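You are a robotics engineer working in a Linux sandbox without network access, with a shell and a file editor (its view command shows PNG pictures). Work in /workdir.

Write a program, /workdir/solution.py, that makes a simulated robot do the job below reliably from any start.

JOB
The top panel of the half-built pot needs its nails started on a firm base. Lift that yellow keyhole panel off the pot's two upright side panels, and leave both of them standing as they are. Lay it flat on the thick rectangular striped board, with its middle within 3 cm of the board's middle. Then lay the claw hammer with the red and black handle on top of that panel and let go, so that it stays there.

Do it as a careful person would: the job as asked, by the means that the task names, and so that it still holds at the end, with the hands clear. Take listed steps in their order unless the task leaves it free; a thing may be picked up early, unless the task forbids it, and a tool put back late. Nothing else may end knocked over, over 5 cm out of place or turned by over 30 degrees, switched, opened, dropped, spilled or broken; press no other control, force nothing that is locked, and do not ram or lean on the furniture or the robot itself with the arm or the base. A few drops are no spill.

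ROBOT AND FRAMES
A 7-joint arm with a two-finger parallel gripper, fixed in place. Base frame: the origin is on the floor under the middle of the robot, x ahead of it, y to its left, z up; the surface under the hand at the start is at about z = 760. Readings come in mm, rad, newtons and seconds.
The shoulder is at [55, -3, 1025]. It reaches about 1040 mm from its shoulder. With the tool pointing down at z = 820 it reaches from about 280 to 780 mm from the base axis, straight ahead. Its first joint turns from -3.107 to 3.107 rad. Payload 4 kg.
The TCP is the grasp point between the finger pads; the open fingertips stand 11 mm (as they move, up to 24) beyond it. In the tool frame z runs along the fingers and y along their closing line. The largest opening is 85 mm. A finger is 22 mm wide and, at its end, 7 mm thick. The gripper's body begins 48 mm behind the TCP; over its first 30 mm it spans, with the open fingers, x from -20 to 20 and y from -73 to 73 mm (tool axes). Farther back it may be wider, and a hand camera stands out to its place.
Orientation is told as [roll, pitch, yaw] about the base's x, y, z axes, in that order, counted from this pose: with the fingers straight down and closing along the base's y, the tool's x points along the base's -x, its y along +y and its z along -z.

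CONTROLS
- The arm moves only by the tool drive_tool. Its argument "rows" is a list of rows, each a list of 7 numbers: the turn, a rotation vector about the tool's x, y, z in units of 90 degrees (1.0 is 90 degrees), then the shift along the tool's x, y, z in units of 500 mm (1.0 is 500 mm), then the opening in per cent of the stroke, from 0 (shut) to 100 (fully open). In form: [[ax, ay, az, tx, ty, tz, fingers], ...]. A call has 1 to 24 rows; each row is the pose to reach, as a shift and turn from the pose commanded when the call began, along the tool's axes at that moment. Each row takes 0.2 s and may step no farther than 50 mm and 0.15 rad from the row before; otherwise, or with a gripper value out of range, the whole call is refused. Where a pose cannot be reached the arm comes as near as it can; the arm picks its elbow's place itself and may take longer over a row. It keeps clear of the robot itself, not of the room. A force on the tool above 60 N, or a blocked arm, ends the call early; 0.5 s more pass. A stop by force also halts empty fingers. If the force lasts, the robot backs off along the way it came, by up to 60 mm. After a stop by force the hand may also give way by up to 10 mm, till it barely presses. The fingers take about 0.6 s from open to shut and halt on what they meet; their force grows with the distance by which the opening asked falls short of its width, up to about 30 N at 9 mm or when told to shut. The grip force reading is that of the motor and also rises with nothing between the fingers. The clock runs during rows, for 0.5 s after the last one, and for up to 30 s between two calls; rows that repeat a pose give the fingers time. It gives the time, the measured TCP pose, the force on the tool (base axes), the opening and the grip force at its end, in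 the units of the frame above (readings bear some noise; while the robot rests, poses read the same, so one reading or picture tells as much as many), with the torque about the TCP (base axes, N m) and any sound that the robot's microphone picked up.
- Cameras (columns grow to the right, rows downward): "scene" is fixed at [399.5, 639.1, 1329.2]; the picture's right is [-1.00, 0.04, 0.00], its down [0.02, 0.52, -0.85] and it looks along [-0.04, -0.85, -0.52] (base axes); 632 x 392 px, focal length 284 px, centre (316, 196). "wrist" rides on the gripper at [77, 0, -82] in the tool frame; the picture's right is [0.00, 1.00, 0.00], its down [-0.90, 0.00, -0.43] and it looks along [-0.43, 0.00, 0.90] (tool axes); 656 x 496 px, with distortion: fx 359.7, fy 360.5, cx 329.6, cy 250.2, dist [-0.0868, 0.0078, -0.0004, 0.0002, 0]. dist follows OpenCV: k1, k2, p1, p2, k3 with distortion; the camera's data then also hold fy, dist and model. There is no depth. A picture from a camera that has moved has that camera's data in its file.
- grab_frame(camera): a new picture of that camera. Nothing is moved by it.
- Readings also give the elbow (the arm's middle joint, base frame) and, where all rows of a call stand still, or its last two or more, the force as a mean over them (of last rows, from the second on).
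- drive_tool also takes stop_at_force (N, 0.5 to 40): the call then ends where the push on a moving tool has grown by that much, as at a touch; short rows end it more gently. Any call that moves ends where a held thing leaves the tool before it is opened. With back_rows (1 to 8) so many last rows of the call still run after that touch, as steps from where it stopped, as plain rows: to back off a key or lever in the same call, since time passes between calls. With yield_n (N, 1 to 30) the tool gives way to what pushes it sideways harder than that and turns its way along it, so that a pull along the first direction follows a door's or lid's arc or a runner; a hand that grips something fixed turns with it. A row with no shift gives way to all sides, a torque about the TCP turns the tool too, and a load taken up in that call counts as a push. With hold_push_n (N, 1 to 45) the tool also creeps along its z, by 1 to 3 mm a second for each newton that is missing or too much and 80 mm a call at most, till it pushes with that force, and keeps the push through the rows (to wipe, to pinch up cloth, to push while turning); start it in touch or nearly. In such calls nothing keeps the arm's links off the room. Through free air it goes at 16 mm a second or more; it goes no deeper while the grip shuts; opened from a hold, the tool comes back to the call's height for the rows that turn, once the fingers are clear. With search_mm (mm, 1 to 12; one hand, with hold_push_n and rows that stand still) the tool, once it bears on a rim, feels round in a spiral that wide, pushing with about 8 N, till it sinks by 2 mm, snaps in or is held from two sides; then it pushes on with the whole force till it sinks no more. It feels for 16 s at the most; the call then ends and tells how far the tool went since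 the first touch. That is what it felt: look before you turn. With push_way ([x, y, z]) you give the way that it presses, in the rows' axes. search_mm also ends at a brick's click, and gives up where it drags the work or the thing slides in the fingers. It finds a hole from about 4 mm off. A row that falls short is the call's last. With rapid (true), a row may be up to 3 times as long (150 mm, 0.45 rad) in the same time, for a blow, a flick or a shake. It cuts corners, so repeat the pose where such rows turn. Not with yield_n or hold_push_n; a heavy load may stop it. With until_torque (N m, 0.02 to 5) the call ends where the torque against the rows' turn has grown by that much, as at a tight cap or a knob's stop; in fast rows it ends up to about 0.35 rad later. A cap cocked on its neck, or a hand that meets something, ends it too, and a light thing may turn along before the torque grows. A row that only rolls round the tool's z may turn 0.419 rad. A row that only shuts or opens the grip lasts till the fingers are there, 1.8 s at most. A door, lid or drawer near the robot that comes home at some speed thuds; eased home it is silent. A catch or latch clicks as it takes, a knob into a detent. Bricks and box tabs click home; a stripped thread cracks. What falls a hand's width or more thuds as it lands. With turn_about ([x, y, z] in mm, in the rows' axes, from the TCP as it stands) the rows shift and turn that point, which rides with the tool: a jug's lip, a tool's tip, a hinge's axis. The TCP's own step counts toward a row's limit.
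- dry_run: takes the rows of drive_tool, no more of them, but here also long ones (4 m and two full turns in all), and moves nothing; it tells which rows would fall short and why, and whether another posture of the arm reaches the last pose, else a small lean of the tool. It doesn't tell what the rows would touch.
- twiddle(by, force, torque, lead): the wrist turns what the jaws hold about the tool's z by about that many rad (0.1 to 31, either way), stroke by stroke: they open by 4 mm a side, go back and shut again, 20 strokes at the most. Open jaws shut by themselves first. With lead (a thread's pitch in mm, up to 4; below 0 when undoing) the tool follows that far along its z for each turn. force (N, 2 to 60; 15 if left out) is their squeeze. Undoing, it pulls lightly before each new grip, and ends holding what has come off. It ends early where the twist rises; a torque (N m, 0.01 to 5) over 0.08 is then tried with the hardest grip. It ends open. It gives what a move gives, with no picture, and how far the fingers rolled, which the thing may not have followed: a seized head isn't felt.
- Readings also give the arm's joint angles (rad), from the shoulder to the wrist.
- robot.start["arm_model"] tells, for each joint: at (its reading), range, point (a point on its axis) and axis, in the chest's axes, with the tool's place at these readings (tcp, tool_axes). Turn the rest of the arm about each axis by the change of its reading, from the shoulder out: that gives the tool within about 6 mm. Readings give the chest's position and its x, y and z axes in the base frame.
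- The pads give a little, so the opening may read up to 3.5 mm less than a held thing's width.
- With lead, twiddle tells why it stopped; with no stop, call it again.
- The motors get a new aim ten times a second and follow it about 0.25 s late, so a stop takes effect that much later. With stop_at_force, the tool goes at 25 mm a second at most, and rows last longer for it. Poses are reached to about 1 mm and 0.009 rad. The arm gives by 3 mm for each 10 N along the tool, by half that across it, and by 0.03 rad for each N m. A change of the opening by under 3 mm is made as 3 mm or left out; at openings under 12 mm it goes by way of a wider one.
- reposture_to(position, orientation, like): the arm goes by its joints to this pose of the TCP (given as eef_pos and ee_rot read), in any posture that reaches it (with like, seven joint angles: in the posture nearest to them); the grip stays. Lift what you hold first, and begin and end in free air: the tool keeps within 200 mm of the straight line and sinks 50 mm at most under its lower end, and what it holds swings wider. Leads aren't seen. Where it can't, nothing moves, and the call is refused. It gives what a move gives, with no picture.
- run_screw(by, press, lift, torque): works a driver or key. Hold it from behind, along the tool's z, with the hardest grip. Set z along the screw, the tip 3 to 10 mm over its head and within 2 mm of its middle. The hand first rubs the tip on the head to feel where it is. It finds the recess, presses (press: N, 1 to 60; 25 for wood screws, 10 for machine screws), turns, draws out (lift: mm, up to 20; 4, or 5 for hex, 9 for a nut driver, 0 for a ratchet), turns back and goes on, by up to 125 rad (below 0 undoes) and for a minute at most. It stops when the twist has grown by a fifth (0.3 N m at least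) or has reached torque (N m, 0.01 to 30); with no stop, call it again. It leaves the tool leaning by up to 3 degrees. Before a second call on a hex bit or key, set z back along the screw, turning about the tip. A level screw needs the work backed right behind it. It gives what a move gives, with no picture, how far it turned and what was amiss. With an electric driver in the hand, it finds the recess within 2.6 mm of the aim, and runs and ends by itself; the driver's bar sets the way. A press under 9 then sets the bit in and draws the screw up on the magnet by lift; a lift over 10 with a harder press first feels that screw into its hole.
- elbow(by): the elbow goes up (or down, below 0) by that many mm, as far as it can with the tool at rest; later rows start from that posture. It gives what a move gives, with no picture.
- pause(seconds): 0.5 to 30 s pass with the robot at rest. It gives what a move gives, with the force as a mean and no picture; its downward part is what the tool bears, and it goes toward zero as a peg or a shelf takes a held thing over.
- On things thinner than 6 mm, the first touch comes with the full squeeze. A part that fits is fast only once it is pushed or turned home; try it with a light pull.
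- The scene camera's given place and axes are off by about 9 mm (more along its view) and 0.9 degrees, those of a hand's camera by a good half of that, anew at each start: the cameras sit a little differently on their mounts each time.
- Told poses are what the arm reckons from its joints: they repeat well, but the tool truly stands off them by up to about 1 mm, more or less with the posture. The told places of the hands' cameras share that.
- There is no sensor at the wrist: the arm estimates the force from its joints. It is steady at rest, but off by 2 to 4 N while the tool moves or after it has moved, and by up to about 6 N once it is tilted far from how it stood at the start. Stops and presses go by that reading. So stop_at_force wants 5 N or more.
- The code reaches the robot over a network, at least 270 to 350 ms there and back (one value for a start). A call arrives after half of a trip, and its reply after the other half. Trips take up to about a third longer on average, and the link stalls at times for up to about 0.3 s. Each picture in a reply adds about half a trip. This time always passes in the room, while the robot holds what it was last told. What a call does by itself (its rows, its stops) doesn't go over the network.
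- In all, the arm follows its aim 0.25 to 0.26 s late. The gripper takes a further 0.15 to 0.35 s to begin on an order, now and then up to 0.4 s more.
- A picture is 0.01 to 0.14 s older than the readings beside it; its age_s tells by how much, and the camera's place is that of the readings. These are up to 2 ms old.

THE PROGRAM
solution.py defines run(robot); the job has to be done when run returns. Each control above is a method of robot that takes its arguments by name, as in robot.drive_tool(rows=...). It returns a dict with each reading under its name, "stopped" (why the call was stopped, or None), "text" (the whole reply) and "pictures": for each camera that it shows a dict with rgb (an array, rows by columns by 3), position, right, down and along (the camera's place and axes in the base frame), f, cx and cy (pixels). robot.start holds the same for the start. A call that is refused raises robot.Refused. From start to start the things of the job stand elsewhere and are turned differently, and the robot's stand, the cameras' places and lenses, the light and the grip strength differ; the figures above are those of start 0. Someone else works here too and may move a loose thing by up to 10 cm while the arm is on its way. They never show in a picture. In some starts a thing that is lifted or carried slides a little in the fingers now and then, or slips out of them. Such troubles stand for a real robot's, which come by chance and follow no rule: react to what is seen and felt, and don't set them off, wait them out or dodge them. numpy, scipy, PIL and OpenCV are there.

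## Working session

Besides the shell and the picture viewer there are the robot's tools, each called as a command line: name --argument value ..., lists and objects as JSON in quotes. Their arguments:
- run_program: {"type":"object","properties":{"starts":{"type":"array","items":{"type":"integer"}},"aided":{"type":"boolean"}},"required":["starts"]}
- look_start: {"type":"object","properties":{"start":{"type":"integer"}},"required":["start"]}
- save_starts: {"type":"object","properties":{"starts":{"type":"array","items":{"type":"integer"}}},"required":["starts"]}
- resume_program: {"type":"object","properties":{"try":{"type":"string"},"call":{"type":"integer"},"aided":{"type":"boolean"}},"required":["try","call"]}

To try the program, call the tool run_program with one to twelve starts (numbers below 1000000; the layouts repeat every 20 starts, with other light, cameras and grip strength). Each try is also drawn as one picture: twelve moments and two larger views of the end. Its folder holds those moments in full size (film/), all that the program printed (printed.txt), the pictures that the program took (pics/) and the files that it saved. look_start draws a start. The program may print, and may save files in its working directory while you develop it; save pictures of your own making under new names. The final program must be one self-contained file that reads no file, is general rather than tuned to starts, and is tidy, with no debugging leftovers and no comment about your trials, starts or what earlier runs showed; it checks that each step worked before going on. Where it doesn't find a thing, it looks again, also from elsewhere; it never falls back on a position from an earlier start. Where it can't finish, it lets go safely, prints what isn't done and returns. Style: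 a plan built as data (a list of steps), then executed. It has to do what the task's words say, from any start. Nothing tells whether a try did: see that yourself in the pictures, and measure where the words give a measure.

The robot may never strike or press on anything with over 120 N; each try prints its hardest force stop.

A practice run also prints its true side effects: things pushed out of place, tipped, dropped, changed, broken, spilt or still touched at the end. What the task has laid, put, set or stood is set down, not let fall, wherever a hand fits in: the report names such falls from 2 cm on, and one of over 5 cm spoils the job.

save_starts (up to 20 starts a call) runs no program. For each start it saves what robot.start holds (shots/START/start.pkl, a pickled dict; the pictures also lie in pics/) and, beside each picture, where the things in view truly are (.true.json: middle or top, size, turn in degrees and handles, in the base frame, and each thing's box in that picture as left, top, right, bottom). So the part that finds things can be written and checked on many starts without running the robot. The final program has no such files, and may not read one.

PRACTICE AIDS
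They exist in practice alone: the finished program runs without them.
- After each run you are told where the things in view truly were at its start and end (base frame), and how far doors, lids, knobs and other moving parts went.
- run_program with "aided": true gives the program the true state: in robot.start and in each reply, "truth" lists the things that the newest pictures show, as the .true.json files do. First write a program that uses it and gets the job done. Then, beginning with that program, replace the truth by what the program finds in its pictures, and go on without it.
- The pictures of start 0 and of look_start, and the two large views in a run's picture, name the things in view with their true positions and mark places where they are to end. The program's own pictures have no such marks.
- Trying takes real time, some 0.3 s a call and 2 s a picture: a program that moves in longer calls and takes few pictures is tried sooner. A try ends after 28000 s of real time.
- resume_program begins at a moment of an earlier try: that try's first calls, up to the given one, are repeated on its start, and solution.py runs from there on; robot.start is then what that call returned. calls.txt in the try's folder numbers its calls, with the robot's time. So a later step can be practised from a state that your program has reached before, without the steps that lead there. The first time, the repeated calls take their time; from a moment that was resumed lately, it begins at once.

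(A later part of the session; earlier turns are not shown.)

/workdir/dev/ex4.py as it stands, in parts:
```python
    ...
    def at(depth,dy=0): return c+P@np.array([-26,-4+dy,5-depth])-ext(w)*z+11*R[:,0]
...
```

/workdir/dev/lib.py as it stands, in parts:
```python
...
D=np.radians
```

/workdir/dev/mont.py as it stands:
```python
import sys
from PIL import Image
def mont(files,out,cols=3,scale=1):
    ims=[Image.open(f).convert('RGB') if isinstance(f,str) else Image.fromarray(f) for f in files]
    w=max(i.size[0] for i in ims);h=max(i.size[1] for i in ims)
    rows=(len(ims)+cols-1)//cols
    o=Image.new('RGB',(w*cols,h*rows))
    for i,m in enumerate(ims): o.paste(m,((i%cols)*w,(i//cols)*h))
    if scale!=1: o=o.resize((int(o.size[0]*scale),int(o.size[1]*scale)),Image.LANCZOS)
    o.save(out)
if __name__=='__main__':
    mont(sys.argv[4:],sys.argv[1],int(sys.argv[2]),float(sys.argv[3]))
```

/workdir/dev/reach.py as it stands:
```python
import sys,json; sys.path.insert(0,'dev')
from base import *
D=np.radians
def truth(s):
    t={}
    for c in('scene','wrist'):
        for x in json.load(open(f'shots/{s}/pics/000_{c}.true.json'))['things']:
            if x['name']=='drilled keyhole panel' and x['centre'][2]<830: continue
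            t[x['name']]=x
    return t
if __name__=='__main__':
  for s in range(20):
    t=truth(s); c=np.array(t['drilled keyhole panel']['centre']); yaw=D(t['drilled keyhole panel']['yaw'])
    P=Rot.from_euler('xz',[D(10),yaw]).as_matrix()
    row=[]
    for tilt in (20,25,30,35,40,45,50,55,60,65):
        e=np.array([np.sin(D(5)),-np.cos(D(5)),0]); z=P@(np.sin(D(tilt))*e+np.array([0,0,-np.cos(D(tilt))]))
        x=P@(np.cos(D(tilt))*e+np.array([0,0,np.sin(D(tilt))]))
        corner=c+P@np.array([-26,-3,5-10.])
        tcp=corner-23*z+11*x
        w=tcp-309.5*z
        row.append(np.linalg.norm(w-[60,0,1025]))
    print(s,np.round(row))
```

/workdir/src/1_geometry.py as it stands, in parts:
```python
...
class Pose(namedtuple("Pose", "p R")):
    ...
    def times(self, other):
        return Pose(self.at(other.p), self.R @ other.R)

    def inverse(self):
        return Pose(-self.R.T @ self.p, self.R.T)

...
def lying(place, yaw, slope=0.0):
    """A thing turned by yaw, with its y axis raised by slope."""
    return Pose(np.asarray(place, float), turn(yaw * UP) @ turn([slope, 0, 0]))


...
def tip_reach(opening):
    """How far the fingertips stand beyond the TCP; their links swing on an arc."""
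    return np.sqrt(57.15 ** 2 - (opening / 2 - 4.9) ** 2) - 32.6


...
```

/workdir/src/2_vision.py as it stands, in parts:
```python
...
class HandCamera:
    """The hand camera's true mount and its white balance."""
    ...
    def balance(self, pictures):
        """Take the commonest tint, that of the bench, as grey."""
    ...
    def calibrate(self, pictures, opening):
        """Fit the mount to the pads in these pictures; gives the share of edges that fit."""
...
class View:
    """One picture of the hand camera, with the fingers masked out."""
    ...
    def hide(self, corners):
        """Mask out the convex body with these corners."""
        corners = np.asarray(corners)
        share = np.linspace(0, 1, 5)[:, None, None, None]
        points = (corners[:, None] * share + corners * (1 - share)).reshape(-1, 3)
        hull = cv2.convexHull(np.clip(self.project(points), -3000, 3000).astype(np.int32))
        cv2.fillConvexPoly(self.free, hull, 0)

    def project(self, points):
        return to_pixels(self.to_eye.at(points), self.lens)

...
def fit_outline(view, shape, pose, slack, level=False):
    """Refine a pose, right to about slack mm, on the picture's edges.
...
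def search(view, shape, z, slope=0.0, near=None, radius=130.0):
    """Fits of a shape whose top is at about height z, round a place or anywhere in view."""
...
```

```bash
cd /workdir && cat src/2_vision.py
```

```text
# ---------------------------------------------------------------- pictures

def to_pixels(points, lens):
    """Pixels of points that are given in a camera's own axes."""
    depth = np.maximum(points[..., 2], 1.0)
    x, y = points[..., 0] / depth, points[..., 1] / depth
    k1, k2, p1, p2, k3 = lens["dist"]
    r = x * x + y * y
    gain = 1 + r * (k1 + r * (k2 + r * k3))
    u = x * gain + 2 * p1 * x * y + p2 * (r + 2 * x * x)
    v = y * gain + p1 * (r + 2 * y * y) + 2 * p2 * x * y
    return np.stack([lens["cx"] + lens["f"] * u, lens["cy"] + lens["fy"] * v], -1)


def sample(image, pixels, order=1):
    return map_coordinates(image, [pixels[..., 1], pixels[..., 0]], order=order, mode="nearest")


def pixel_normals(project, points, along):
    """Pixels of edge points, and the unit normals of those edges in the picture."""
    pixels = project(points)
    tangent = project(points + along) - pixels
    tangent /= np.linalg.norm(tangent, axis=1, keepdims=True) + 1e-9
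    return pixels, np.stack([tangent[:, 1], -tangent[:, 0]], 1)


def steps_across(image, pixels, normals, span):
    """Offsets along the normals, and by how much the image falls at each of them."""
    offsets = np.arange(-span - 1, span + 1.01, 0.25)
    profile = sample(image, pixels[:, None] + offsets[:, None] * normals[:, None])
    return offsets[4:-4], profile[:, :-8] - profile[:, 8:]


def strongest(offsets, strength):
    """Offset and height of the peak in each row."""
    peak = strength.max(1)
    near = np.abs(offsets - offsets[strength.argmax(1)][:, None]) <= 1.0
    weight = np.clip(strength - 0.7 * peak[:, None], 0, None) * near + 1e-12
    return (weight * offsets).sum(1) / weight.sum(1), peak


def told_camera(picture):
    axes = np.column_stack([picture["right"], picture["down"], picture["along"]])
    return Pose(np.array(picture["position"], float), Rotation.from_matrix(axes).as_matrix())


def pad_edges(opening):
    """Points on the pads' visible edges: place, direction, brighter side and finger."""
    rows = []
    for side in (-1, 1):
        for a, b, bright, count in PAD_EDGES:
            a, b = ((np.array(end) + [0, opening / 2, tip_reach(opening)]) * [1, side, 1]
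                    for end in (a, b))
            rows += [[*point, *(b - a) / np.linalg.norm(b - a), *np.multiply(bright, [1, side, 1]), side]
                     for point in np.linspace(a, b, count)]
    rows = np.array(rows)
    return rows[:, :3], rows[:, 3:6], rows[:, 6:9], rows[:, 9]


class HandCamera:
    """The hand camera's true mount and its white balance."""

    def __init__(self, start):
        picture = start["pictures"]["wrist"]
        self.lens = {key: picture[key] for key in ("f", "fy", "cx", "cy", "dist")}
        self.told = tool_pose(start).inverse().times(told_camera(picture))
        self.error = np.zeros(6)
        self.white = np.ones(3)

    def mount(self, error=None):
        error = self.error if error is None else error
        return self.told.times(Pose(error[:3], turn(error[3:])))

    def pixels(self, tool_points, error=None):
        return to_pixels(self.mount(error).inverse().at(tool_points), self.lens)

    def balance(self, pictures):
        """Take the commonest tint, that of the bench, as grey."""
        rgb = np.concatenate([p["rgb"][:280:4, ::4].reshape(-1, 3) for p in pictures]) + 1.0
        tint = rgb / rgb.mean(1, keepdims=True)
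        white = np.median(tint, 0)
        for _ in range(8):
            white = np.average(tint, 0, np.exp(-((tint - white) ** 2).sum(1) / 0.004) + 1e-12)
        self.white = white

    def calibrate(self, pictures, opening):
        """Fit the mount to the pads in these pictures; gives the share of edges that fit."""
        images = [cv2.GaussianBlur(np.log(p["rgb"].mean(2, dtype=np.float32) + 12), (0, 0), 0.6)
                  for p in pictures]
        points, along, bright, side = pad_edges(opening)
        one_way = bright.any(1)
        doubt = np.array([5, 5, 5, 0.002, 0.002, 0.005])

        def edges_at(error):
            pixels, normals = pixel_normals(lambda p: self.pixels(p, error), points, along)
            to_bright = ((self.pixels(points + bright, error) - pixels) * normals).sum(1)
            return pixels, np.where(to_bright[:, None] > 0, -normals, normals)

        def signed(fall):
            return np.where(one_way.reshape(-1, *[1] * (fall.ndim - 1)), fall, np.abs(fall))

        def shifted_targets(depth):
            pixels, normals = edges_at(np.array([0, 0, depth, 0, 0, 0.0]))
            votes = 0
            for image in images:
                before, after = (np.array([cv2.getRectSubPix(image, (91, 91), tuple(p)) for p in spots])
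                                 for spots in (pixels - normals, pixels + normals))
                votes = votes + np.tanh(signed(before - after) / 0.2)
            maps = [votes[side == s].sum(0) for s in (-1, 1)]
            both = sum(cv2.dilate(m, np.ones((7, 5), np.uint8)) for m in maps)
            v, u = np.unravel_index(both.argmax(), both.shape)
            window = np.zeros_like(both)
            window[max(v - 3, 0):v + 4, max(u - 2, 0):u + 3] = 1
            shifts = [np.array(cv2.minMaxLoc((m + 1e3) * window)[3]) - 45 for m in maps]
            return both.max(), pixels + np.where(side[:, None] < 0, *shifts), normals

        def misses(error):
            return ((self.pixels(points, error) - target) * normals).sum(1)

        _, target, normals = max(map(shifted_targets, np.arange(-16, 16.1, 1.0)), key=lambda r: r[0])
        weight = np.ones(len(points))
        for span in (0, 3, 2, 2):
            if span:
                pixels, normals = edges_at(self.error)
                found = [steps_across(image, pixels, normals, span) for image in images]
                offset, peak = strongest(found[0][0], np.mean([signed(f[1]) for f in found], 0))
                target, weight = pixels + offset[:, None] * normals, np.tanh(np.maximum(peak, 0) / 0.12)
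            self.error = least_squares(lambda e: np.r_[weight * misses(e), 0.8 * e / doubt], self.error,
                                       loss="soft_l1", f_scale=0.7, x_scale=doubt).x
        return np.mean((np.abs(misses(self.error)) < 1.0) & (weight > 0.4))


def tool_pose(reading):
    axes = Rotation.from_euler("xyz", reading["ee_rot"]).as_matrix() @ TOOL_DOWN
    return Pose(np.array(reading["eef_pos"], float), axes)


class View:
    """One picture of the hand camera, with the fingers masked out."""

    def __init__(self, picture, camera, opening):
        self.lens = camera.lens
        self.tool = told_camera(picture).times(camera.told.inverse())
        self.eye = self.tool.times(camera.mount())
        self.to_eye = self.eye.inverse()
        rgb = cv2.GaussianBlur((picture["rgb"] / camera.white).astype(np.float32), (0, 0), 0.6)
        r, g, b = np.moveaxis(rgb, 2, 0)
        self.light = g
        self.yellow = (r + g) / 2 - b
        self.wood = (self.yellow > 0.07 * g + 4) & (r - g < 1.8 * (g - b))
        self.red = np.where(np.abs(g - b) < 0.4 * (r - g), (r - g) / (r + 25), 0)
        self.free = np.zeros(g.shape, np.uint8)
        self.free[3:-8, 3:-3] = 1
        self._hide_fingers(opening)

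    def _hide_fingers(self, opening):
        tip, y = tip_reach(opening), opening / 2
        pad = [(13, y - 1.5, tip + 1), (13, y + 9, tip + 1), (9, y + 17, tip - 8),
               (13, y - 1.5, tip - 40), (14, y + 20, tip - 36)]
        links = [(16, y - 1, tip - 42), (12, y + 30, tip - 33), (14, 78, -56), (20, y / 2, -62)]
        for side in (-1, 1):
            for part in (pad, links):
                self.hide(self.tool.at([(sx * a, side * b, c) for a, b, c in part for sx in (-1, 1)]))

    def hide(self, corners):
        """Mask out the convex body with these corners."""
        corners = np.asarray(corners)
        share = np.linspace(0, 1, 5)[:, None, None, None]
        points = (corners[:, None] * share + corners * (1 - share)).reshape(-1, 3)
        hull = cv2.convexHull(np.clip(self.project(points), -3000, 3000).astype(np.int32))
        cv2.fillConvexPoly(self.free, hull, 0)

    def project(self, points):
        return to_pixels(self.to_eye.at(points), self.lens)

    def shows(self, pixels):
        return sample(self.free, pixels, 0) > 0

    def on_level(self, pixel, z):
        """The point at height z that a pixel shows."""
        lens = self.lens
        matrix = np.array([[lens["f"], 0, lens["cx"]], [0, lens["fy"], lens["cy"]], [0, 0, 1]])
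        x, y = cv2.undistortPoints(np.array([[pixel]], float), matrix, np.array(lens["dist"]))[0, 0]
        ray = self.eye.R @ [x, y, 1.0]
        return self.eye.p + ray * (z - self.eye.p[2]) / min(ray[2], -0.05)

    def scale(self, point):
        """Pixels per mm at that point."""
        return self.lens["f"] / max(self.to_eye.at(point)[2], 30.0)


# ---------------------------------------------------------------- finding things

Fit = namedtuple("Fit", "pose support seen")


def rim_points(view, shape, pose):
    """The rim that bounds a shape in this view: for the board, the foot of a near side."""
    points = shape.points.copy()
    facing = ((pose.inverse().at(view.eye.p) - points) * shape.normals).sum(1) > 0
    if shape is BOARD:
        points[facing, 2] -= shape.thickness
    return points, facing


def fit_outline(view, shape, pose, slack, level=False):
    """Refine a pose, right to about slack mm, on the picture's edges.

    With level, the thing keeps its height and tilt. Gives the share of the visible rim
    that lies on an edge, and the share of the rim that is visible.
    """
    free = [0, 1, 5] if level else [0, 1, 2, 3, 4, 5]
    doubt = np.array([30, 30, 30, 0.3, 0.3, 0.3])[free]
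    along = np.cross(shape.normals, UP)
    widest = max(3.0, slack * view.scale(pose.p))

    def stepped(step):
        full = np.zeros(6)
        full[free] = step
        return Pose(pose.p + full[:3], turn(full[3:]) @ pose.R)

    for span in (widest, 0.7 * widest, max(3.0, 0.4 * widest), 3.0, 2.0, 2.0):
        points, facing = rim_points(view, shape, pose)
        pixels, normals = pixel_normals(view.project, pose.at(points), along @ pose.R.T)
        seen = view.shows(pixels + span * normals) & view.shows(pixels - span * normals)
        offsets, yellow = steps_across(view.yellow, pixels, normals, round(span))
        _, light = steps_across(view.light, pixels, normals, round(span))
        strength = np.maximum(yellow, 0) + np.maximum(light, 0) * (0.15 if shape is BOARD else 0.6)
        offset, peak = strongest(offsets, strength * (1 - 0.3 * (offsets / span) ** 2))
        good = seen & (peak > 4.0)
        if good.sum() < 15:
            return Fit(pose, 0.0, seen.mean())
        weight = good * np.tanh(peak / 12.0) * np.where(facing, 0.5, 1.0)
        target = pixels + offset[:, None] * normals

        def misses(step):
            return ((view.project(stepped(step).at(points)) - target) * normals).sum(1)

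        step = least_squares(lambda s: np.r_[weight * misses(s), s / doubt], np.zeros(len(free)),
                             loss="cauchy", f_scale=max(0.5, span / 4), x_scale=doubt, max_nfev=12).x
        on_edge = good & (np.abs(misses(step)) < max(0.9, 0.6 * view.scale(pose.p)))
        pose = stepped(step)
    return Fit(pose, on_edge.sum() / seen.sum(), seen.mean())


def likely_poses(view, shape, z, slope, near, radius, count):
    """Poses, best first, at which the shape's rim parts wood from a darker or greyer ground."""
    cell, margin = 2.0, 130.0
    size = int(2 * (radius + margin) / cell)
    origin = np.array([near[0], near[1]]) - radius - margin
    grid = np.moveaxis(np.indices((size, size)), 0, 2) * cell + origin
    pixels = view.project(np.dstack([grid, np.full((size, size), z)])).astype(np.float32)

    def from_above(image):
        return cv2.remap(image.astype(np.float32), pixels, None, cv2.INTER_LINEAR)

    free = from_above(view.free) > 0.99
    wood = from_above(view.wood) * free
    tone = wood + (0.0 if shape is BOARD else 2.5) * np.log(from_above(view.light) + 20)
    tone = np.where(free, tone, np.nan).astype(np.float32).ravel()
    shown = cv2.blur(free.astype(np.float32), (35, 35))
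    woody = (cv2.blur(wood, (35, 35)) > 0.6 * shown) & (shown > (0.3 if radius > 200 else -1))
    woody |= (shown < 0.3) & (radius <= 200)
    places = grid[::3, ::3][woody[::3, ::3]]
    places = places[np.linalg.norm(places - near[:2], axis=1) < radius]
    if not len(places):
        return []
    yaws = np.arange(0, np.pi if shape is BOARD else 2 * np.pi, np.radians(6))
    probes = np.array([shape.points[::2] + side * 5.0 * shape.normals[::2] for side in (-1, 1)])
    scores = []
    for yaw in yaws:
        turned = lying([0, 0, 0], yaw, slope).at(probes)
        stretch = (view.eye.p[2] - z) / (view.eye.p[2] - z - turned[..., 2:])
        spots = (places[:, None, None] + turned[..., :2] - view.eye.p[:2]) * stretch + view.eye.p[:2]
        index = np.clip(((spots - origin) / cell + 0.5).astype(np.int32), 0, size - 1)
        values = tone[index[..., 0] * size + index[..., 1]]
        scores.append(np.nansum(np.clip(values[:, 0] - values[:, 1], -1, 1), 1))
    scores, poses = np.array(scores), []
    while len(poses) < count and scores.max() > 0:
        i, j = np.unravel_index(scores.argmax(), scores.shape)
        poses.append(lying([*places[j], z], yaws[i], slope))
        scores[np.ix_(np.abs(wrap(yaws - yaws[i])) < 0.35,
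                      np.linalg.norm(places - places[j], axis=1) < 25)] = 0
    return poses


def search(view, shape, z, slope=0.0, near=None, radius=130.0):
    """Fits of a shape whose top is at about height z, round a place or anywhere in view."""
    if near is None:
        near, radius = view.on_level((330, 170), z), 1.1 * (view.eye.p[2] - z)
    starts = likely_poses(view, shape, z, slope, near, radius, 8 if radius > 200 else 4)
    fits = [fit_outline(view, shape, pose, 9.0, level=True) for pose in starts]
    if shape is PANEL:
        fits = [fit_outline(view, shape, fit.pose, 4.0) for fit in fits]
    return sorted(fits, key=lambda fit: -fit.support * np.sqrt(fit.seen))


def share_of(view, mask, pose, half_x, half_y):
    """The mean of an image over the visible part of a rectangle on a thing's top."""
    grid = np.mgrid[-half_x:half_x:15j, -half_y:half_y:21j, 0:0:1j].reshape(3, -1).T
    pixels = view.project(pose.at(grid))
    pixels = pixels[view.shows(pixels)]
    return sample(mask.astype(np.float32), pixels).mean() if len(pixels) else np.nan


def find_hammer(view, z):
    """The hammer with its axis at height z: a red neck, red stripes and a red dot in a row."""
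    red = ((view.red > 0.2) & (view.free > 0)).astype(np.uint8)
    count, _, stats, centres = cv2.connectedComponentsWithStats(red)
    blobs = []
    for k in range(1, count):
        place = view.on_level(centres[k], z)
        ray = (view.eye.p - place) / np.linalg.norm(view.eye.p - place)
        area = stats[k, cv2.CC_STAT_AREA] / view.scale(place) ** 2 * abs(ray @ view.eye.R[:, 2])
        blobs.append((centres[k], place, area))
    best, best_score = None, 0.0
    for _, neck, area in blobs:
        if not 300 < area < 1300:
            continue
        for centre, _, dot_area in blobs:
            way = view.on_level(centre, z + HAMMER_RADIUS) - neck
            length = np.hypot(way[0], way[1])
            if not (20 < dot_area < 220 and 0.85 < length / HAMMER_DOT < 1.17):
                continue
            pose = lying(neck, azimuth(way))
            score = hammer_score(view, pose, length / HAMMER_DOT)
            if score > max(best_score, 0.6):
                best, best_score = (pose, length / HAMMER_DOT), score
    return best


def hammer_score(view, pose, scale):
    """How well the stripes, and the black grip between them and the dot, fit a pose."""
    def redness(xs, y=0.0):
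        points = [(scale * x, y, HAMMER_RADIUS) for x in xs]
        return sample(view.red, view.project(pose.at(points)))

    stripes = np.mean([redness(x + np.arange(-5, 6)).max() > 0.13 for x in HAMMER_STRIPES])
    plain = np.mean(np.r_[redness((26, 29, 87, 91)), redness((88, 100), 11), redness((88, 100), -11)] < 0.13)
    return stripes * plain
```

```bash
cd /workdir && cat dev/base.py dev/lib.py dev/t_find.py dev/ex4.py; ls dev runs
```

```text
import numpy as np, cv2, pickle
from scipy.spatial.transform import Rotation as Rot
R0=np.diag([-1.,1.,-1.])
def unit(v):
    v=np.asarray(v,float); return v/np.linalg.norm(v)
def rot_of(rpy): return Rot.from_euler('xyz',rpy).as_matrix()@R0
def rpy_of(R): return Rot.from_matrix(R@R0).as_euler('xyz')
def frame(z,xhint):
    z=unit(z); x=unit(np.asarray(xhint,float)-np.dot(xhint,z)*z); return np.column_stack([x,np.cross(z,x),z])
def heading(a): return np.array([np.cos(a),np.sin(a),0.])
CAM_AT=np.array([77.,0,-82]); CAM_AX=np.array([[0,1.,0],[-.9024,0,-.4309],[-.4309,0,.9024]]).T
def view_pose(target,az,el,dist,flip=False,off=0.2):
    """camera looks along heading az, el below the horizon; target is off rad above the picture's middle"""
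    d=np.cos(el)*heading(az)-np.array([0,0,np.sin(el)])
    side=np.cross([0,0,1.],heading(az))*(-1 if flip else 1)
    along=Rot.from_rotvec(-side*off).apply(d)
    C=np.column_stack([side,np.cross(along,side),along])
    R=C@CAM_AX.T
    return np.asarray(target)-dist*d-R@CAM_AT,R
class Arm:
    def __init__(s,start):
        m=start['arm_model']; s.at=np.array(m['at']); s.rng=np.array(m['range'])
        c=np.array(start['chest position']); A=np.array(start['chest axes']).T
        s.pt=np.array(m['point'])@A.T+c; s.ax=np.array(m['axis'])@A.T; s.ax/=np.linalg.norm(s.ax,axis=1)[:,None]
        s.tcp=A@np.array(m['tcp'])+c; s.R=Rot.from_matrix(A@np.array(m['tool_axes']).T).as_matrix()
    def fk(s,q):
        R=np.eye(3); t=np.zeros(3); P=[];A=[]
        Rs=Rot.from_rotvec(s.ax*(q-s.at)[:,None]).as_matrix()
        for i in range(7):
            P.append(R@s.pt[i]+t);A.append(R@s.ax[i])
            t=t+R@(s.pt[i]-Rs[i]@s.pt[i]); R=R@Rs[i]
        return R@s.tcp+t,R@s.R,np.array(P),np.array(A)
    def ik(s,p,R,q,n=80):
        q=np.array(q,float)
        for _ in range(n):
            t,T,P,A=s.fk(q)
            e=np.r_[p-t,300*Rot.from_matrix(R@T.T).as_rotvec()]
            if np.linalg.norm(e)<.3: return q
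            J=np.vstack([np.cross(A,t-P).T,300*A.T])
            dq=J.T@np.linalg.solve(J@J.T+200*np.eye(6),e)
            dq*=min(1,.3/np.abs(dq).max())
            q=np.clip(q+dq,s.rng[:,0]+.03,s.rng[:,1]-.03)
        return None
def ext(w): return 10.5+np.sqrt(57.15**2-(w/2-4.9)**2)-43.0
class Hand:
    def __init__(s,robot):
        s.robot=robot; s.take(robot.start); s.grip=100*s.r['width']/85.1; s.grip=min(s.grip,100)
    def take(s,r):
        s.r=r; s.p=np.array(r['eef_pos']); s.R=rot_of(r['ee_rot']); s.q=np.array(r['joint angles']); return r
    def line(s,p,R=None,w=None,step=40,turn=.12,hold=0,**kw):
        R=s.R if R is None else R
        if w is not None: s.grip=float(np.clip(w/.85,0,100))
        d=s.R.T@(np.asarray(p)-s.p); rv=Rot.from_matrix(s.R.T@R).as_rotvec()
        n=int(min(24-hold,max(1,np.ceil(np.linalg.norm(d)/step),np.ceil(np.linalg.norm(rv)/turn))))
        rows=[[*(rv*k/(np.pi/2)),*(d*k/500),s.grip] for k in list(np.arange(1,n+1)/n)+[1]*hold]
        r=s.take(s.robot.drive_tool(rows=[[float(v) for v in r] for r in rows],**kw))
        print('line',np.round(p,1),'err',(s.p-p).round(1),np.round(Rot.from_matrix(s.R@R.T).as_rotvec(),3),'F',r['ft_force'],'M',r['moment'],'w',r['width'],r['grasp_force'],r['stopped'],list(r.get('pictures',{})))
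        return r
    def jump(s,p,R,like=None):
        kw={} if like is None else {'like':[float(v) for v in like]}
        r=s.take(s.robot.reposture_to(position=[float(v) for v in p],orientation=rpy_of(R).tolist(),**kw))
        print('jump',np.round(p,1),'err',(s.p-p).round(1),r['joint angles'],r['stopped'])
        return r
import glob,pickle,sys,time,json
sys.path.insert(0,'/workdir/dev')
exec(''.join(open(f).read() for f in sorted(glob.glob('/workdir/src/[12]*.py'))))
from mont import mont
from reach import truth
D=np.radians
exec(open('dev/lib.py').read())
def hue(v,pose):
    g=share_of(v,v.light,pose,30,55); y=share_of(v,v.yellow,pose,30,55); return y/g
for s in map(int,sys.argv[1:]):
    st=pickle.load(open(f'shots/{s}/start.pkl','rb')); V=pickle.load(open(f'runs/005_start{s}/views.pkl','rb'))
    cam=HandCamera(st); cam.calibrate([st['pictures']['wrist'],V[0][2]],85.1); cam.balance([st['pictures']['wrist'],V[0][2]])
    T=truth(s); c=np.array(T['drilled keyhole panel']['centre']); b=np.array(T['scrap board']['centre']); h=np.array(T['claw hammer']['centre']); a=D(T['claw hammer']['yaw'])
    neck=h-30*heading(a)+8*heading(a+np.pi/2)
    for i in (0,1,2,3,6,7):
        v=View(V[i][2],cam,85.1); t=time.time(); o=f'{s} v{i}'
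        last=[]
        for f in search(v,PANEL,POT_TOP,POT_SLOPE):
            if f.support>.6 and f.seen>.5 and all(flat_distance(f.pose.p,p)>10 for p in last): last.append(f.pose.p); o+=' P[d%.0f z%.0f sl%.0f s%.2f/%.2f]'%(flat_distance(f.pose.p,c),f.pose.p[2],np.degrees(np.arcsin(f.pose.R[2,1])),f.support,f.seen)
        last=[]
        for f in search(v,BOARD,BOARD_TOP):
            if f.support>.5 and f.seen>.3 and all(flat_distance(f.pose.p,p)>10 for p in last): last.append(f.pose.p); o+=' B[d%.0f s%.2f/%.2f w%.2f]'%(flat_distance(f.pose.p,b),f.support,f.seen,share_of(v,v.wood,f.pose,58,92))
        r=find_hammer(v,773)
        if r: o+=' H[%s %.1f %.2f]'%(((r[0].p-neck)@r[0].R)[:2].round(),np.degrees(wrap(r[0].yaw-a)),r[1])
        print(o,'%.1fs'%(time.time()-t) if i==0 else '')
def cam_pose(pos,az,pitch):
    R=frame(np.sin(pitch+.445)*heading(az)-[0,0,np.cos(pitch+.445)],heading(az)*np.cos(pitch+.445)+[0,0,np.sin(pitch+.445)])
    return pos-R@CAM_AT,R
def run(robot):
    tr={t['name']:t for t in robot.start['truth'] if not(t['name']=='drilled keyhole panel' and t['centre'][2]<830)}
    c=np.array(tr['drilled keyhole panel']['centre']); b=np.array(tr['scrap board']['centre']);h=np.array(tr['claw hammer']['centre'])
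    D=np.radians; H=Hand(robot); out=[]
    def snap(tag):
        r=robot.grab_frame(camera='wrist'); out.append((tag,{k:v for k,v in H.r.items() if k!='pictures'},r['pictures']['wrist'],r['truth']))
    def nat(p): return [np.arctan2(p[1],p[0]-60),.5,0,1.5,0,.9,0]
    a0=np.arctan2(H.p[1],H.p[0])
    ac=np.arctan2(c[1],c[0]); sg=np.sign(ac-a0)
    for a,r,z,pitch in((a0,480,1300,-3),(a0,620,1270,12),(a0+sg*.6,620,1270,12),(a0+sg*.6,480,1300,-3)):
        p,R=cam_pose(r*heading(a)+[0,0,z],a,D(pitch)); H.jump(p,R,nat(p)); snap('survey')
    P=Rot.from_euler('xz',[D(9.5),D(tr['drilled keyhole panel']['yaw'])]).as_matrix()
    tilt=D(48); e=np.array([np.sin(D(5)),-np.cos(D(5)),0]); z=P@(np.sin(tilt)*e+np.array([0,0,-np.cos(tilt)]))
    R=frame(z,P[:,2]); w=45
    def at(depth,dy=0): return c+P@np.array([-26,-4+dy,5-depth])-ext(w)*z+11*R[:,0]
    H.jump(at(-90,50),R,nat(c)); snap('p90')
    H.line(at(-25),R,45,hold=2); snap('p25')
    H.line(at(-120,50),R,85)
    ah=np.arctan2(h[1],h[0])
    p,R=cam_pose(h+[0,0,300]-30*heading(ah),ah,D(-3)); H.jump(p,R,nat(p)); snap('hammer')
    ah=np.arctan2(b[1],b[0])
    p,R=cam_pose(b+[0,0,380]-30*heading(ah),ah,D(-8)); H.jump(p,R,nat(p)); snap('board')
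    pickle.dump(out,open('views.pkl','wb'))
dev:
ba.py
base.py
cam0.npy
camlib.py
col.py
ex1.py
ex2.py
ex3.py
ex4.py
fing.py
lib.py
mont.py
reach.py
t_cal.py
t_cal2.py
t_find.py

runs:
002_start0
003_start0
004_start0
005_start1
005_start10
005_start12
005_start13
005_start19
005_start2
005_start3
005_start4
005_start5
005_start6
005_start7
005_start8
```

```bash
cd /workdir && cat dev/ex3.py dev/reach.py dev/mont.py; cat runs/004_start0/printed.txt | head -60; ls runs/004_start0 runs/004_start0/film; cat shots/0/pics/*wrist*.true.json | head -80
```

```text
def run(robot):
    c=np.array([812.,-177,836]); b=np.array([407.,81,785])
    D=np.radians; H=Hand(robot); out=[]
    def snap(tag):
        r=robot.grab_frame(camera='wrist'); out.append((tag,H.r['text'],r['pictures']['wrist'])); print(tag,[(t['name'],t['centre'],t['yaw'],t['tilt']) for t in r['truth'] if 'panel' in t['name'] or 'hammer' in t['name']])
    P=Rot.from_euler('xz',[D(10),D(38)]).as_matrix()
    tilt=D(40); e=np.array([np.sin(D(5)),-np.cos(D(5)),0]); z=P@(np.sin(tilt)*e+np.array([0,0,-np.cos(tilt)]))
    R=frame(z,P[:,2]); w=40
    def at(depth): return c+P@np.array([-25.85,-5,5-depth])-ext(w)*z+11*R[:,0]
    H.line(at(10),R,45,hold=2); snap('45')
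    H.line(at(10),R,0,hold=3); snap('shut')
    H.line(at(0),R,step=3); snap('up10')
    H.line(at(-80),R,step=15); snap('up80')
    rel_R=R.T@P; rel_p=R.T@(c-at(10))
    P2=Rot.from_euler('z',D(175)).as_matrix()
    P2=Rot.from_euler('z',D(10)).as_matrix()
    R2=P2@rel_R.T; p2=b+[0,0,5]-R2@rel_p
    H.line(p2+[0,0,120],R2,step=25); snap('over')
    H.line(p2+[0,0,12],R2,step=15); snap('near')
    H.line(p2-[0,0,6],R2,step=1,stop_at_force=5); snap('down')
    H.line(H.p,R2,46,hold=2); snap('open')
    H.line(H.p+[0,0,60],R2,step=10); snap('off')
    pickle.dump(out,open('views.pkl','wb'))
import sys,json; sys.path.insert(0,'dev')
from base import *
D=np.radians
def truth(s):
    t={}
    for c in('scene','wrist'):
        for x in json.load(open(f'shots/{s}/pics/000_{c}.true.json'))['things']:
            if x['name']=='drilled keyhole panel' and x['centre'][2]<830: continue
            t[x['name']]=x
    return t
if __name__=='__main__':
  for s in range(20):
    t=truth(s); c=np.array(t['drilled keyhole panel']['centre']); yaw=D(t['drilled keyhole panel']['yaw'])
    P=Rot.from_euler('xz',[D(10),yaw]).as_matrix()
    row=[]
    for tilt in (20,25,30,35,40,45,50,55,60,65):
        e=np.array([np.sin(D(5)),-np.cos(D(5)),0]); z=P@(np.sin(D(tilt))*e+np.array([0,0,-np.cos(D(tilt))]))
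        x=P@(np.cos(D(tilt))*e+np.array([0,0,np.sin(D(tilt))]))
        corner=c+P@np.array([-26,-3,5-10.])
        tcp=corner-23*z+11*x
        w=tcp-309.5*z
        row.append(np.linalg.norm(w-[60,0,1025]))
    print(s,np.round(row))
import sys
from PIL import Image
def mont(files,out,cols=3,scale=1):
    ims=[Image.open(f).convert('RGB') if isinstance(f,str) else Image.fromarray(f) for f in files]
    w=max(i.size[0] for i in ims);h=max(i.size[1] for i in ims)
    rows=(len(ims)+cols-1)//cols
    o=Image.new('RGB',(w*cols,h*rows))
    for i,m in enumerate(ims): o.paste(m,((i%cols)*w,(i//cols)*h))
    if scale!=1: o=o.resize((int(o.size[0]*scale),int(o.size[1]*scale)),Image.LANCZOS)
    o.save(out)
if __name__=='__main__':
    mont(sys.argv[4:],sys.argv[1],int(sys.argv[2]),float(sys.argv[3]))
line [ 792.6 -195.1  855.3] err [-0.2 -0.4 -0.5] [-0.     0.    -0.007] F [-0.6, -0.4, 0.7] M [0.02, -0.17, 0.2] w 45.5 0.0 None []
45 [('drilled keyhole panel', [812.0, -177.0, 836.0], 38.0, 10), ('claw hammer', [593.0, -238.0, 773.0], -123.0, 3), ('plain panel', [841.0, -146.0, 798.0], 123.0, 90), ('plain panel', [776.0, -197.0, 798.0], 133.0, 90)]
line [ 792.6 -195.1  855.3] err [ 0.4  0.2 -0.1] [-0.     0.     0.001] F [0.0, 0.7, 1.6] M [-0.07, -0.03, 0.14] w 35.6 29.5 None []
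shut [('drilled keyhole panel', [814.0, -176.0, 837.0], 38.0, 10), ('claw hammer', [593.0, -238.0, 773.0], -123.0, 3), ('plain panel', [841.0, -146.0, 798.0], 123.0, 90), ('plain panel', [776.0, -196.0, 798.0], 150.0, 92)]
line [ 793.7 -196.4  865.1] err [ 0.  -0.2  0.9] [-0.     0.     0.001] F [1.2, -1.2, -0.9] M [0.16, 0.12, 0.07] w 35.6 29.8 None []
up10 [('drilled keyhole panel', [815.0, -177.0, 848.0], 38.0, 10), ('claw hammer', [593.0, -238.0, 773.0], -123.0, 3), ('plain panel', [841.0, -146.0, 798.0], 123.0, 90), ('plain panel', [776.0, -197.0, 798.0], 129.0, 90)]
line [ 802.2 -207.4  943.9] err [-0.2  0.1 -0.7] [-0.     0.     0.001] F [-0.6, -1.6, -0.7] M [0.1, -0.23, 0.08] w 35.6 29.4 None []
up80 [('drilled keyhole panel', [823.0, -188.0, 925.0], 38.0, 10), ('claw hammer', [593.0, -238.0, 773.0], -123.0, 3), ('plain panel', [841.0, -146.0, 798.0], 123.0, 90), ('plain panel', [776.0, -197.0, 798.0], 133.0, 90)]
line [380.8  77.5 929.4] err [-0.3  0.1 -1.3] [-0.001 -0.002  0.001] F [0.2, -1.2, 1.9] M [0.51, -0.01, 0.0] w 34.7 30.0 None []
over [('drilled keyhole panel', [408.0, 87.0, 907.0], 12.0, 1), ('claw hammer', [593.0, -238.0, 773.0], -123.0, 3), ('plain panel', [841.0, -146.0, 798.0], 123.0, 90), ('plain panel', [776.0, -197.0, 798.0], 133.0, 90)]
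line [380.8  77.5 821.4] err [ 0.5 -0.3 -0.6] [ 0.001 -0.001  0.003] F [-0.3, -0.8, 1.3] M [0.31, -0.05, 0.23] w 34.7 30.2 None []
near [('drilled keyhole panel', [408.0, 87.0, 800.0], 12.0, 1), ('claw hammer', [593.0, -238.0, 773.0], -123.0, 3), ('plain panel', [841.0, -146.0, 798.0], 123.0, 90), ('plain panel', [776.0, -197.0, 798.0], 133.0, 90), ('drilled keyhole panel', [821.0, 111.0, 799.0], -118.0, 10)]
line [380.8  77.5 803.4] err [0.3 0.1 7.8] [-0.003 -0.006  0.001] F [-0.1, -0.4, 3.5] M [0.07, -0.18, 0.15] w 34.7 29.5 stopped in row 14: the force on the tool changed by as much as was asked; the commanded pose now lies on the row's line, as far along as the tool got []
down [('drilled keyhole panel', [408.0, 87.0, 790.0], 12.0, 0), ('claw hammer', [593.0, -238.0, 773.0], -123.0, 3), ('plain panel', [841.0, -146.0, 798.0], 123.0, 90), ('plain panel', [776.0, -197.0, 798.0], 133.0, 90), ('drilled keyhole panel', [821.0, 111.0, 799.0], -118.0, 10)]
line [381.1  77.6 811.2] err [-0.1  0.  -0.8] [0.005 0.003 0.   ] F [1.1, -0.1, 1.6] M [0.18, 0.11, 0.05] w 45.5 0.0 None []
open [('drilled keyhole panel', [408.0, 87.0, 790.0], 12.0, 0), ('claw hammer', [593.0, -238.0, 773.0], -123.0, 3), ('plain panel', [841.0, -146.0, 798.0], 123.0, 90), ('plain panel', [776.0, -197.0, 798.0], 133.0, 90), ('drilled keyhole panel', [821.0, 111.0, 799.0], -118.0, 10)]
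line [381.   77.6 870.4] err [0.  0.5 0.3] [ 0.002  0.002 -0.007] F [1.3, 0.8, 0.7] M [0.03, 0.09, -0.24] w 45.5 0.1 None []
off [('drilled keyhole panel', [408.0, 87.0, 790.0], 12.0, 0), ('claw hammer', [593.0, -238.0, 773.0], -123.0, 3), ('plain panel', [841.0, -146.0, 798.0], 123.0, 90), ('plain panel', [776.0, -197.0, 798.0], 133.0, 90), ('drilled keyhole panel', [821.0, 111.0, 799.0], -118.0, 10)]
runs/004_start0:
calls.txt
film
film.png
pics
printed.txt
solution.py
views.pkl

runs/004_start0/film:
00_0s.png
01_6s.png
02_12s.png
03_25s.png
04_32s.png
05_39s.png
06_45s.png
07_54s.png
08_61s.png
09_76s.png
10_81s.png
11_82s.png
{"time_s": 0.0, "things": [{"name": "drilled keyhole panel", "centre": [812.0, -177.0, 836.0], "size": [106.0, 160.0, 10.0], "yaw": 38.0, "tilt": 10, "foot_top_z": [818.0, 855.0], "box": [348, 469, 448, 510]}, {"name": "scrap board", "centre": [468.0, 134.0, 772.0], "size": [130.0, 200.0, 25.0], "yaw": -94.0, "tilt": 0, "foot_top_z": [760.0, 785.0], "box": [541, 243, 675, 369]}, {"name": "claw hammer", "centre": [593.0, -238.0, 773.0], "size": [173.0, 115.0, 26.0], "yaw": -123.0, "tilt": 3, "foot_top_z": [757.0, 790.0], "box": [304, 349, 410, 424]}, {"name": "plain panel", "centre": [841.0, -146.0, 798.0], "size": [83.0, 160.0, 10.0], "yaw": 123.0, "tilt": 90, "foot_top_z": [750.0, 846.0], "box": [394, 450, 449, 498]}, {"name": "plain panel", "centre": [776.0, -197.0, 798.0], "size": [83.0, 160.0, 10.0], "yaw": 133.0, "tilt": 90, "foot_top_z": [750.0, 846.0], "box": [342, 424, 421, 492]}, {"name": "drill trigger", "centre": [399.0, -479.0, 785.0], "handles": [[405.0, -479.0, 785.0]], "moves": "slides", "axis": [-0.99, 0.13, -0.01], "now": -0.0, "shut_open": [0.0, 8.0], "box": [167, 272, 194, 285]}, {"name": "electric drill", "centre": [410.0, -472.0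, 784.0], "size": [155.0, 60.0, 185.0], "yaw": -8.0, "tilt": 84, "foot_top_z": [744.0, 824.0], "box": [110, 230, 260, 328]}]}
```

View /workdir/start0/pics/000_scene.png

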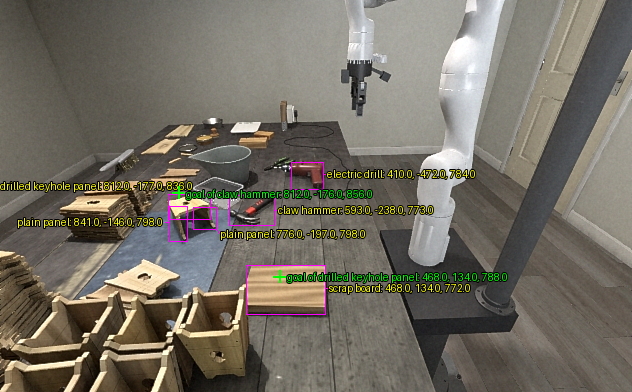

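```bash
cd /workdir && cat > dev/t_hand.py <<'EOF'
exec(open('dev/lib.py').read())
st=pickle.load(open('shots/0/start.pkl','rb')); V=pickle.load(open('runs/004_start0/views.pkl','rb'))
V2=pickle.load(open('runs/002_start0/views.pkl','rb'))
print([ (v[0] if isinstance(v[0],str) else type(v[0])) for v in V2], V[0][1])
mont([v[2]['rgb'] for v in V],'/tmp/m.png',3,0.8)
EOF
python dev/t_hand.py
```

```text
Traceback (most recent call last):
  File "/workdir/dev/t_hand.py", line 4, in <module>
    print([ (v[0] if isinstance(v[0],str) else type(v[0])) for v in V2], V[0][1])
                                ~^^^
KeyError: 0
```

View /tmp/m.png

```text
The path /tmp/m.png does not exist. Please provide a valid path.
```

```bash
cd /workdir && cat > dev/t_hand.py <<'EOF'
exec(open('dev/lib.py').read())
st=pickle.load(open('shots/0/start.pkl','rb')); V=pickle.load(open('runs/004_start0/views.pkl','rb'))
V2=pickle.load(open('runs/002_start0/views.pkl','rb'))
print(V2[0].keys(), V[0][1])
mont([v[2]['rgb'] for v in V],'/tmp/m.png',3,0.8)
EOF
python dev/t_hand.py
```

```text
dict_keys(['stopped', 'text', 'taken', 'truth', 'pictures']) t: 55.9
eef_pos: [792.4, -195.5, 854.8]
ee_rot: [-0.017, 0.524, 2.304]
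ft_force: [-0.6, -0.4, 0.7]
mean force: [-0.46, -0.54, 0.72]
moment: [0.02, -0.17, 0.2]
width: 45.5
grasp_force: 0.0
joint angles: [0.03, 0.99, 0.384, 1.063, 0.003, 0.702, -0.716]
elbow: [412.9, 3.8, 1254.0]
joints allow a turn about the tool's z of: [2.793, -4.363]
chest position: [-0.1, 0.0, 1024.9]
chest axes: [[1.0, 0.0, 0.0], [0.0, 1.0, 0.0], [0.0, 0.0, 1.0]]
```

View /tmp/m.png

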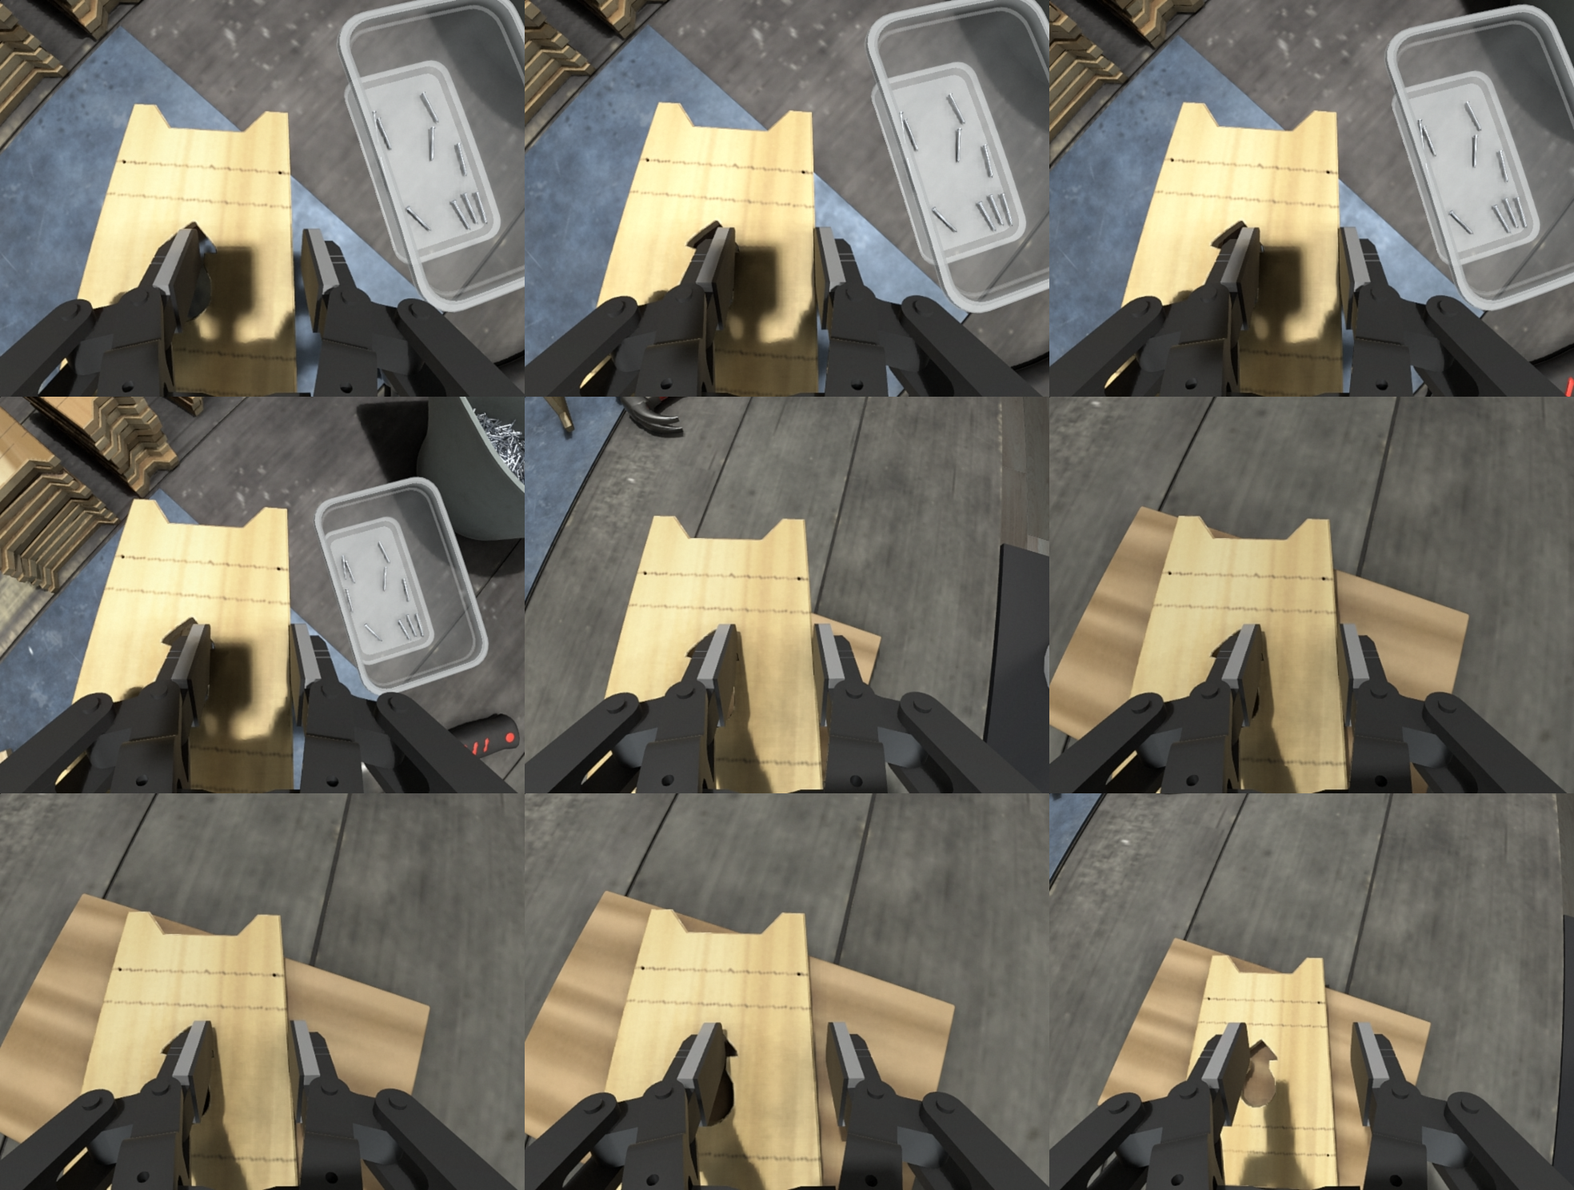

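```bash
cd /workdir && cat > dev/t_hand.py <<'EOF'
exec(open('dev/lib.py').read())
st=pickle.load(open('shots/0/start.pkl','rb')); V=pickle.load(open('runs/004_start0/views.pkl','rb'))
V2=pickle.load(open('runs/002_start0/views.pkl','rb'))
cam=HandCamera(st); print(cam.calibrate([st['pictures']['wrist'],V2[0]['pictures']['wrist']],85.1),cam.error.round(3)); cam.balance([st['pictures']['wrist'],V2[0]['pictures']['wrist']])
def width(t): return float([l for l in t.split('\n') if l.startswith('width')][0].split()[1])
def draw(v,img,shape,pose,col):
    for p in v.project(pose.at(shape.points)): cv2.circle(img,tuple(int(round(x)) for x in p),1,col,-1)
pose=lying([812,-177,841],D(38),POT_SLOPE); ims=[]; rel=None
for tag,text,pic in V:
    v=View(pic,cam,width(text)); img=pic['rgb'].copy()
    if rel is not None and tag!='off': pose=v.tool.times(rel)
    f=fit_outline(v,PANEL,pose,7); f=fit_outline(v,PANEL,f.pose,3); pose=f.pose; rel=v.tool.inverse().times(pose)
    tp=pose.inverse().times(v.tool)
    w=width(text)
    print(tag,pose.at([0,0,-5]).round(1),np.degrees([pose.yaw,pose.tilt]).round(1),'%.2f %.2f'%(f.support,f.seen),'corners',[tp.at([-11,s*w/2,tip_reach(w)]).round(1) for s in(-1,1)])
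    draw(v,img,PANEL,pose,(255,0,0))
    if tag in('over','near','down','open','off'):
        big=np.array([(x,y,z) for x in(-56,56) for y in(-83,83) for z in (0,-10)]); big[:,0]*=np.where(big[:,1]<0,42/56,1)
        v.hide(pose.at(big))
        for fb in search(v,BOARD,BOARD_TOP,near=pose.p): print('   board',fb.pose.p.round(1),round(np.degrees(fb.pose.yaw),1),'%.2f %.2f'%(fb.support,fb.seen))
        fb=search(v,BOARD,BOARD_TOP,near=pose.p)
        if fb: draw(v,img,BOARD,fb[0].pose,(0,255,0))
        img[v.free==0]//=2
    ims.append(img)
mont(ims,'/tmp/m.png',3,0.8)
EOF
python dev/t_hand.py
```

```text
0.8333333333333334 [ 6.200e+00  4.792e+00 -2.710e+00  1.000e-03  2.000e-03  4.000e-03]
45 [ 811.8 -176.5  836.6] [37.9  9.7] 1.00 0.52 corners [array([ -4.2,  -3.8, -10.3]), array([-49.5,  -7.4, -10.1])]
shut [ 813.1 -175.1  837.4] [38.   9.6] 1.00 0.35 corners [array([-10. ,  -4.8, -11.8]), array([-45.5,  -8. , -11.9])]
up10 [ 814.1 -176.6  848.1] [38.   9.5] 1.00 0.35 corners [array([-10. ,  -4.8, -11.8]), array([-45.5,  -8. , -11.8])]
up80 [ 822.4 -187.5  925.8] [38.1  9.6] 1.00 0.35 corners [array([-10. ,  -4.8, -11.8]), array([-45.5,  -7.8, -11.8])]
over [407.5  87.9 907.6] [12.4  1.2] 1.00 0.33 corners [array([-10.5, -10.2,  -9.4]), array([-45.2, -11.8,  -9.8])]Traceback (most recent call last):
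  File "/workdir/dev/t_hand.py", line 18, in <module>
    big=np.array([(x,y,z) for x in(-56,56) for y in(-83,83) for z in (0,-10)]); big[:,0]*=np.where(big[:,1]<0,42/56,1)
                                                                                ^^^^^^^^^^^^^^^^^^^^^^^^^^^^^^^^^^^^^^
numpy._core._exceptions._UFuncOutputCastingError: Cannot cast ufunc 'multiply' output from dtype('float64') to dtype('int64') with casting rule 'same_kind'
```

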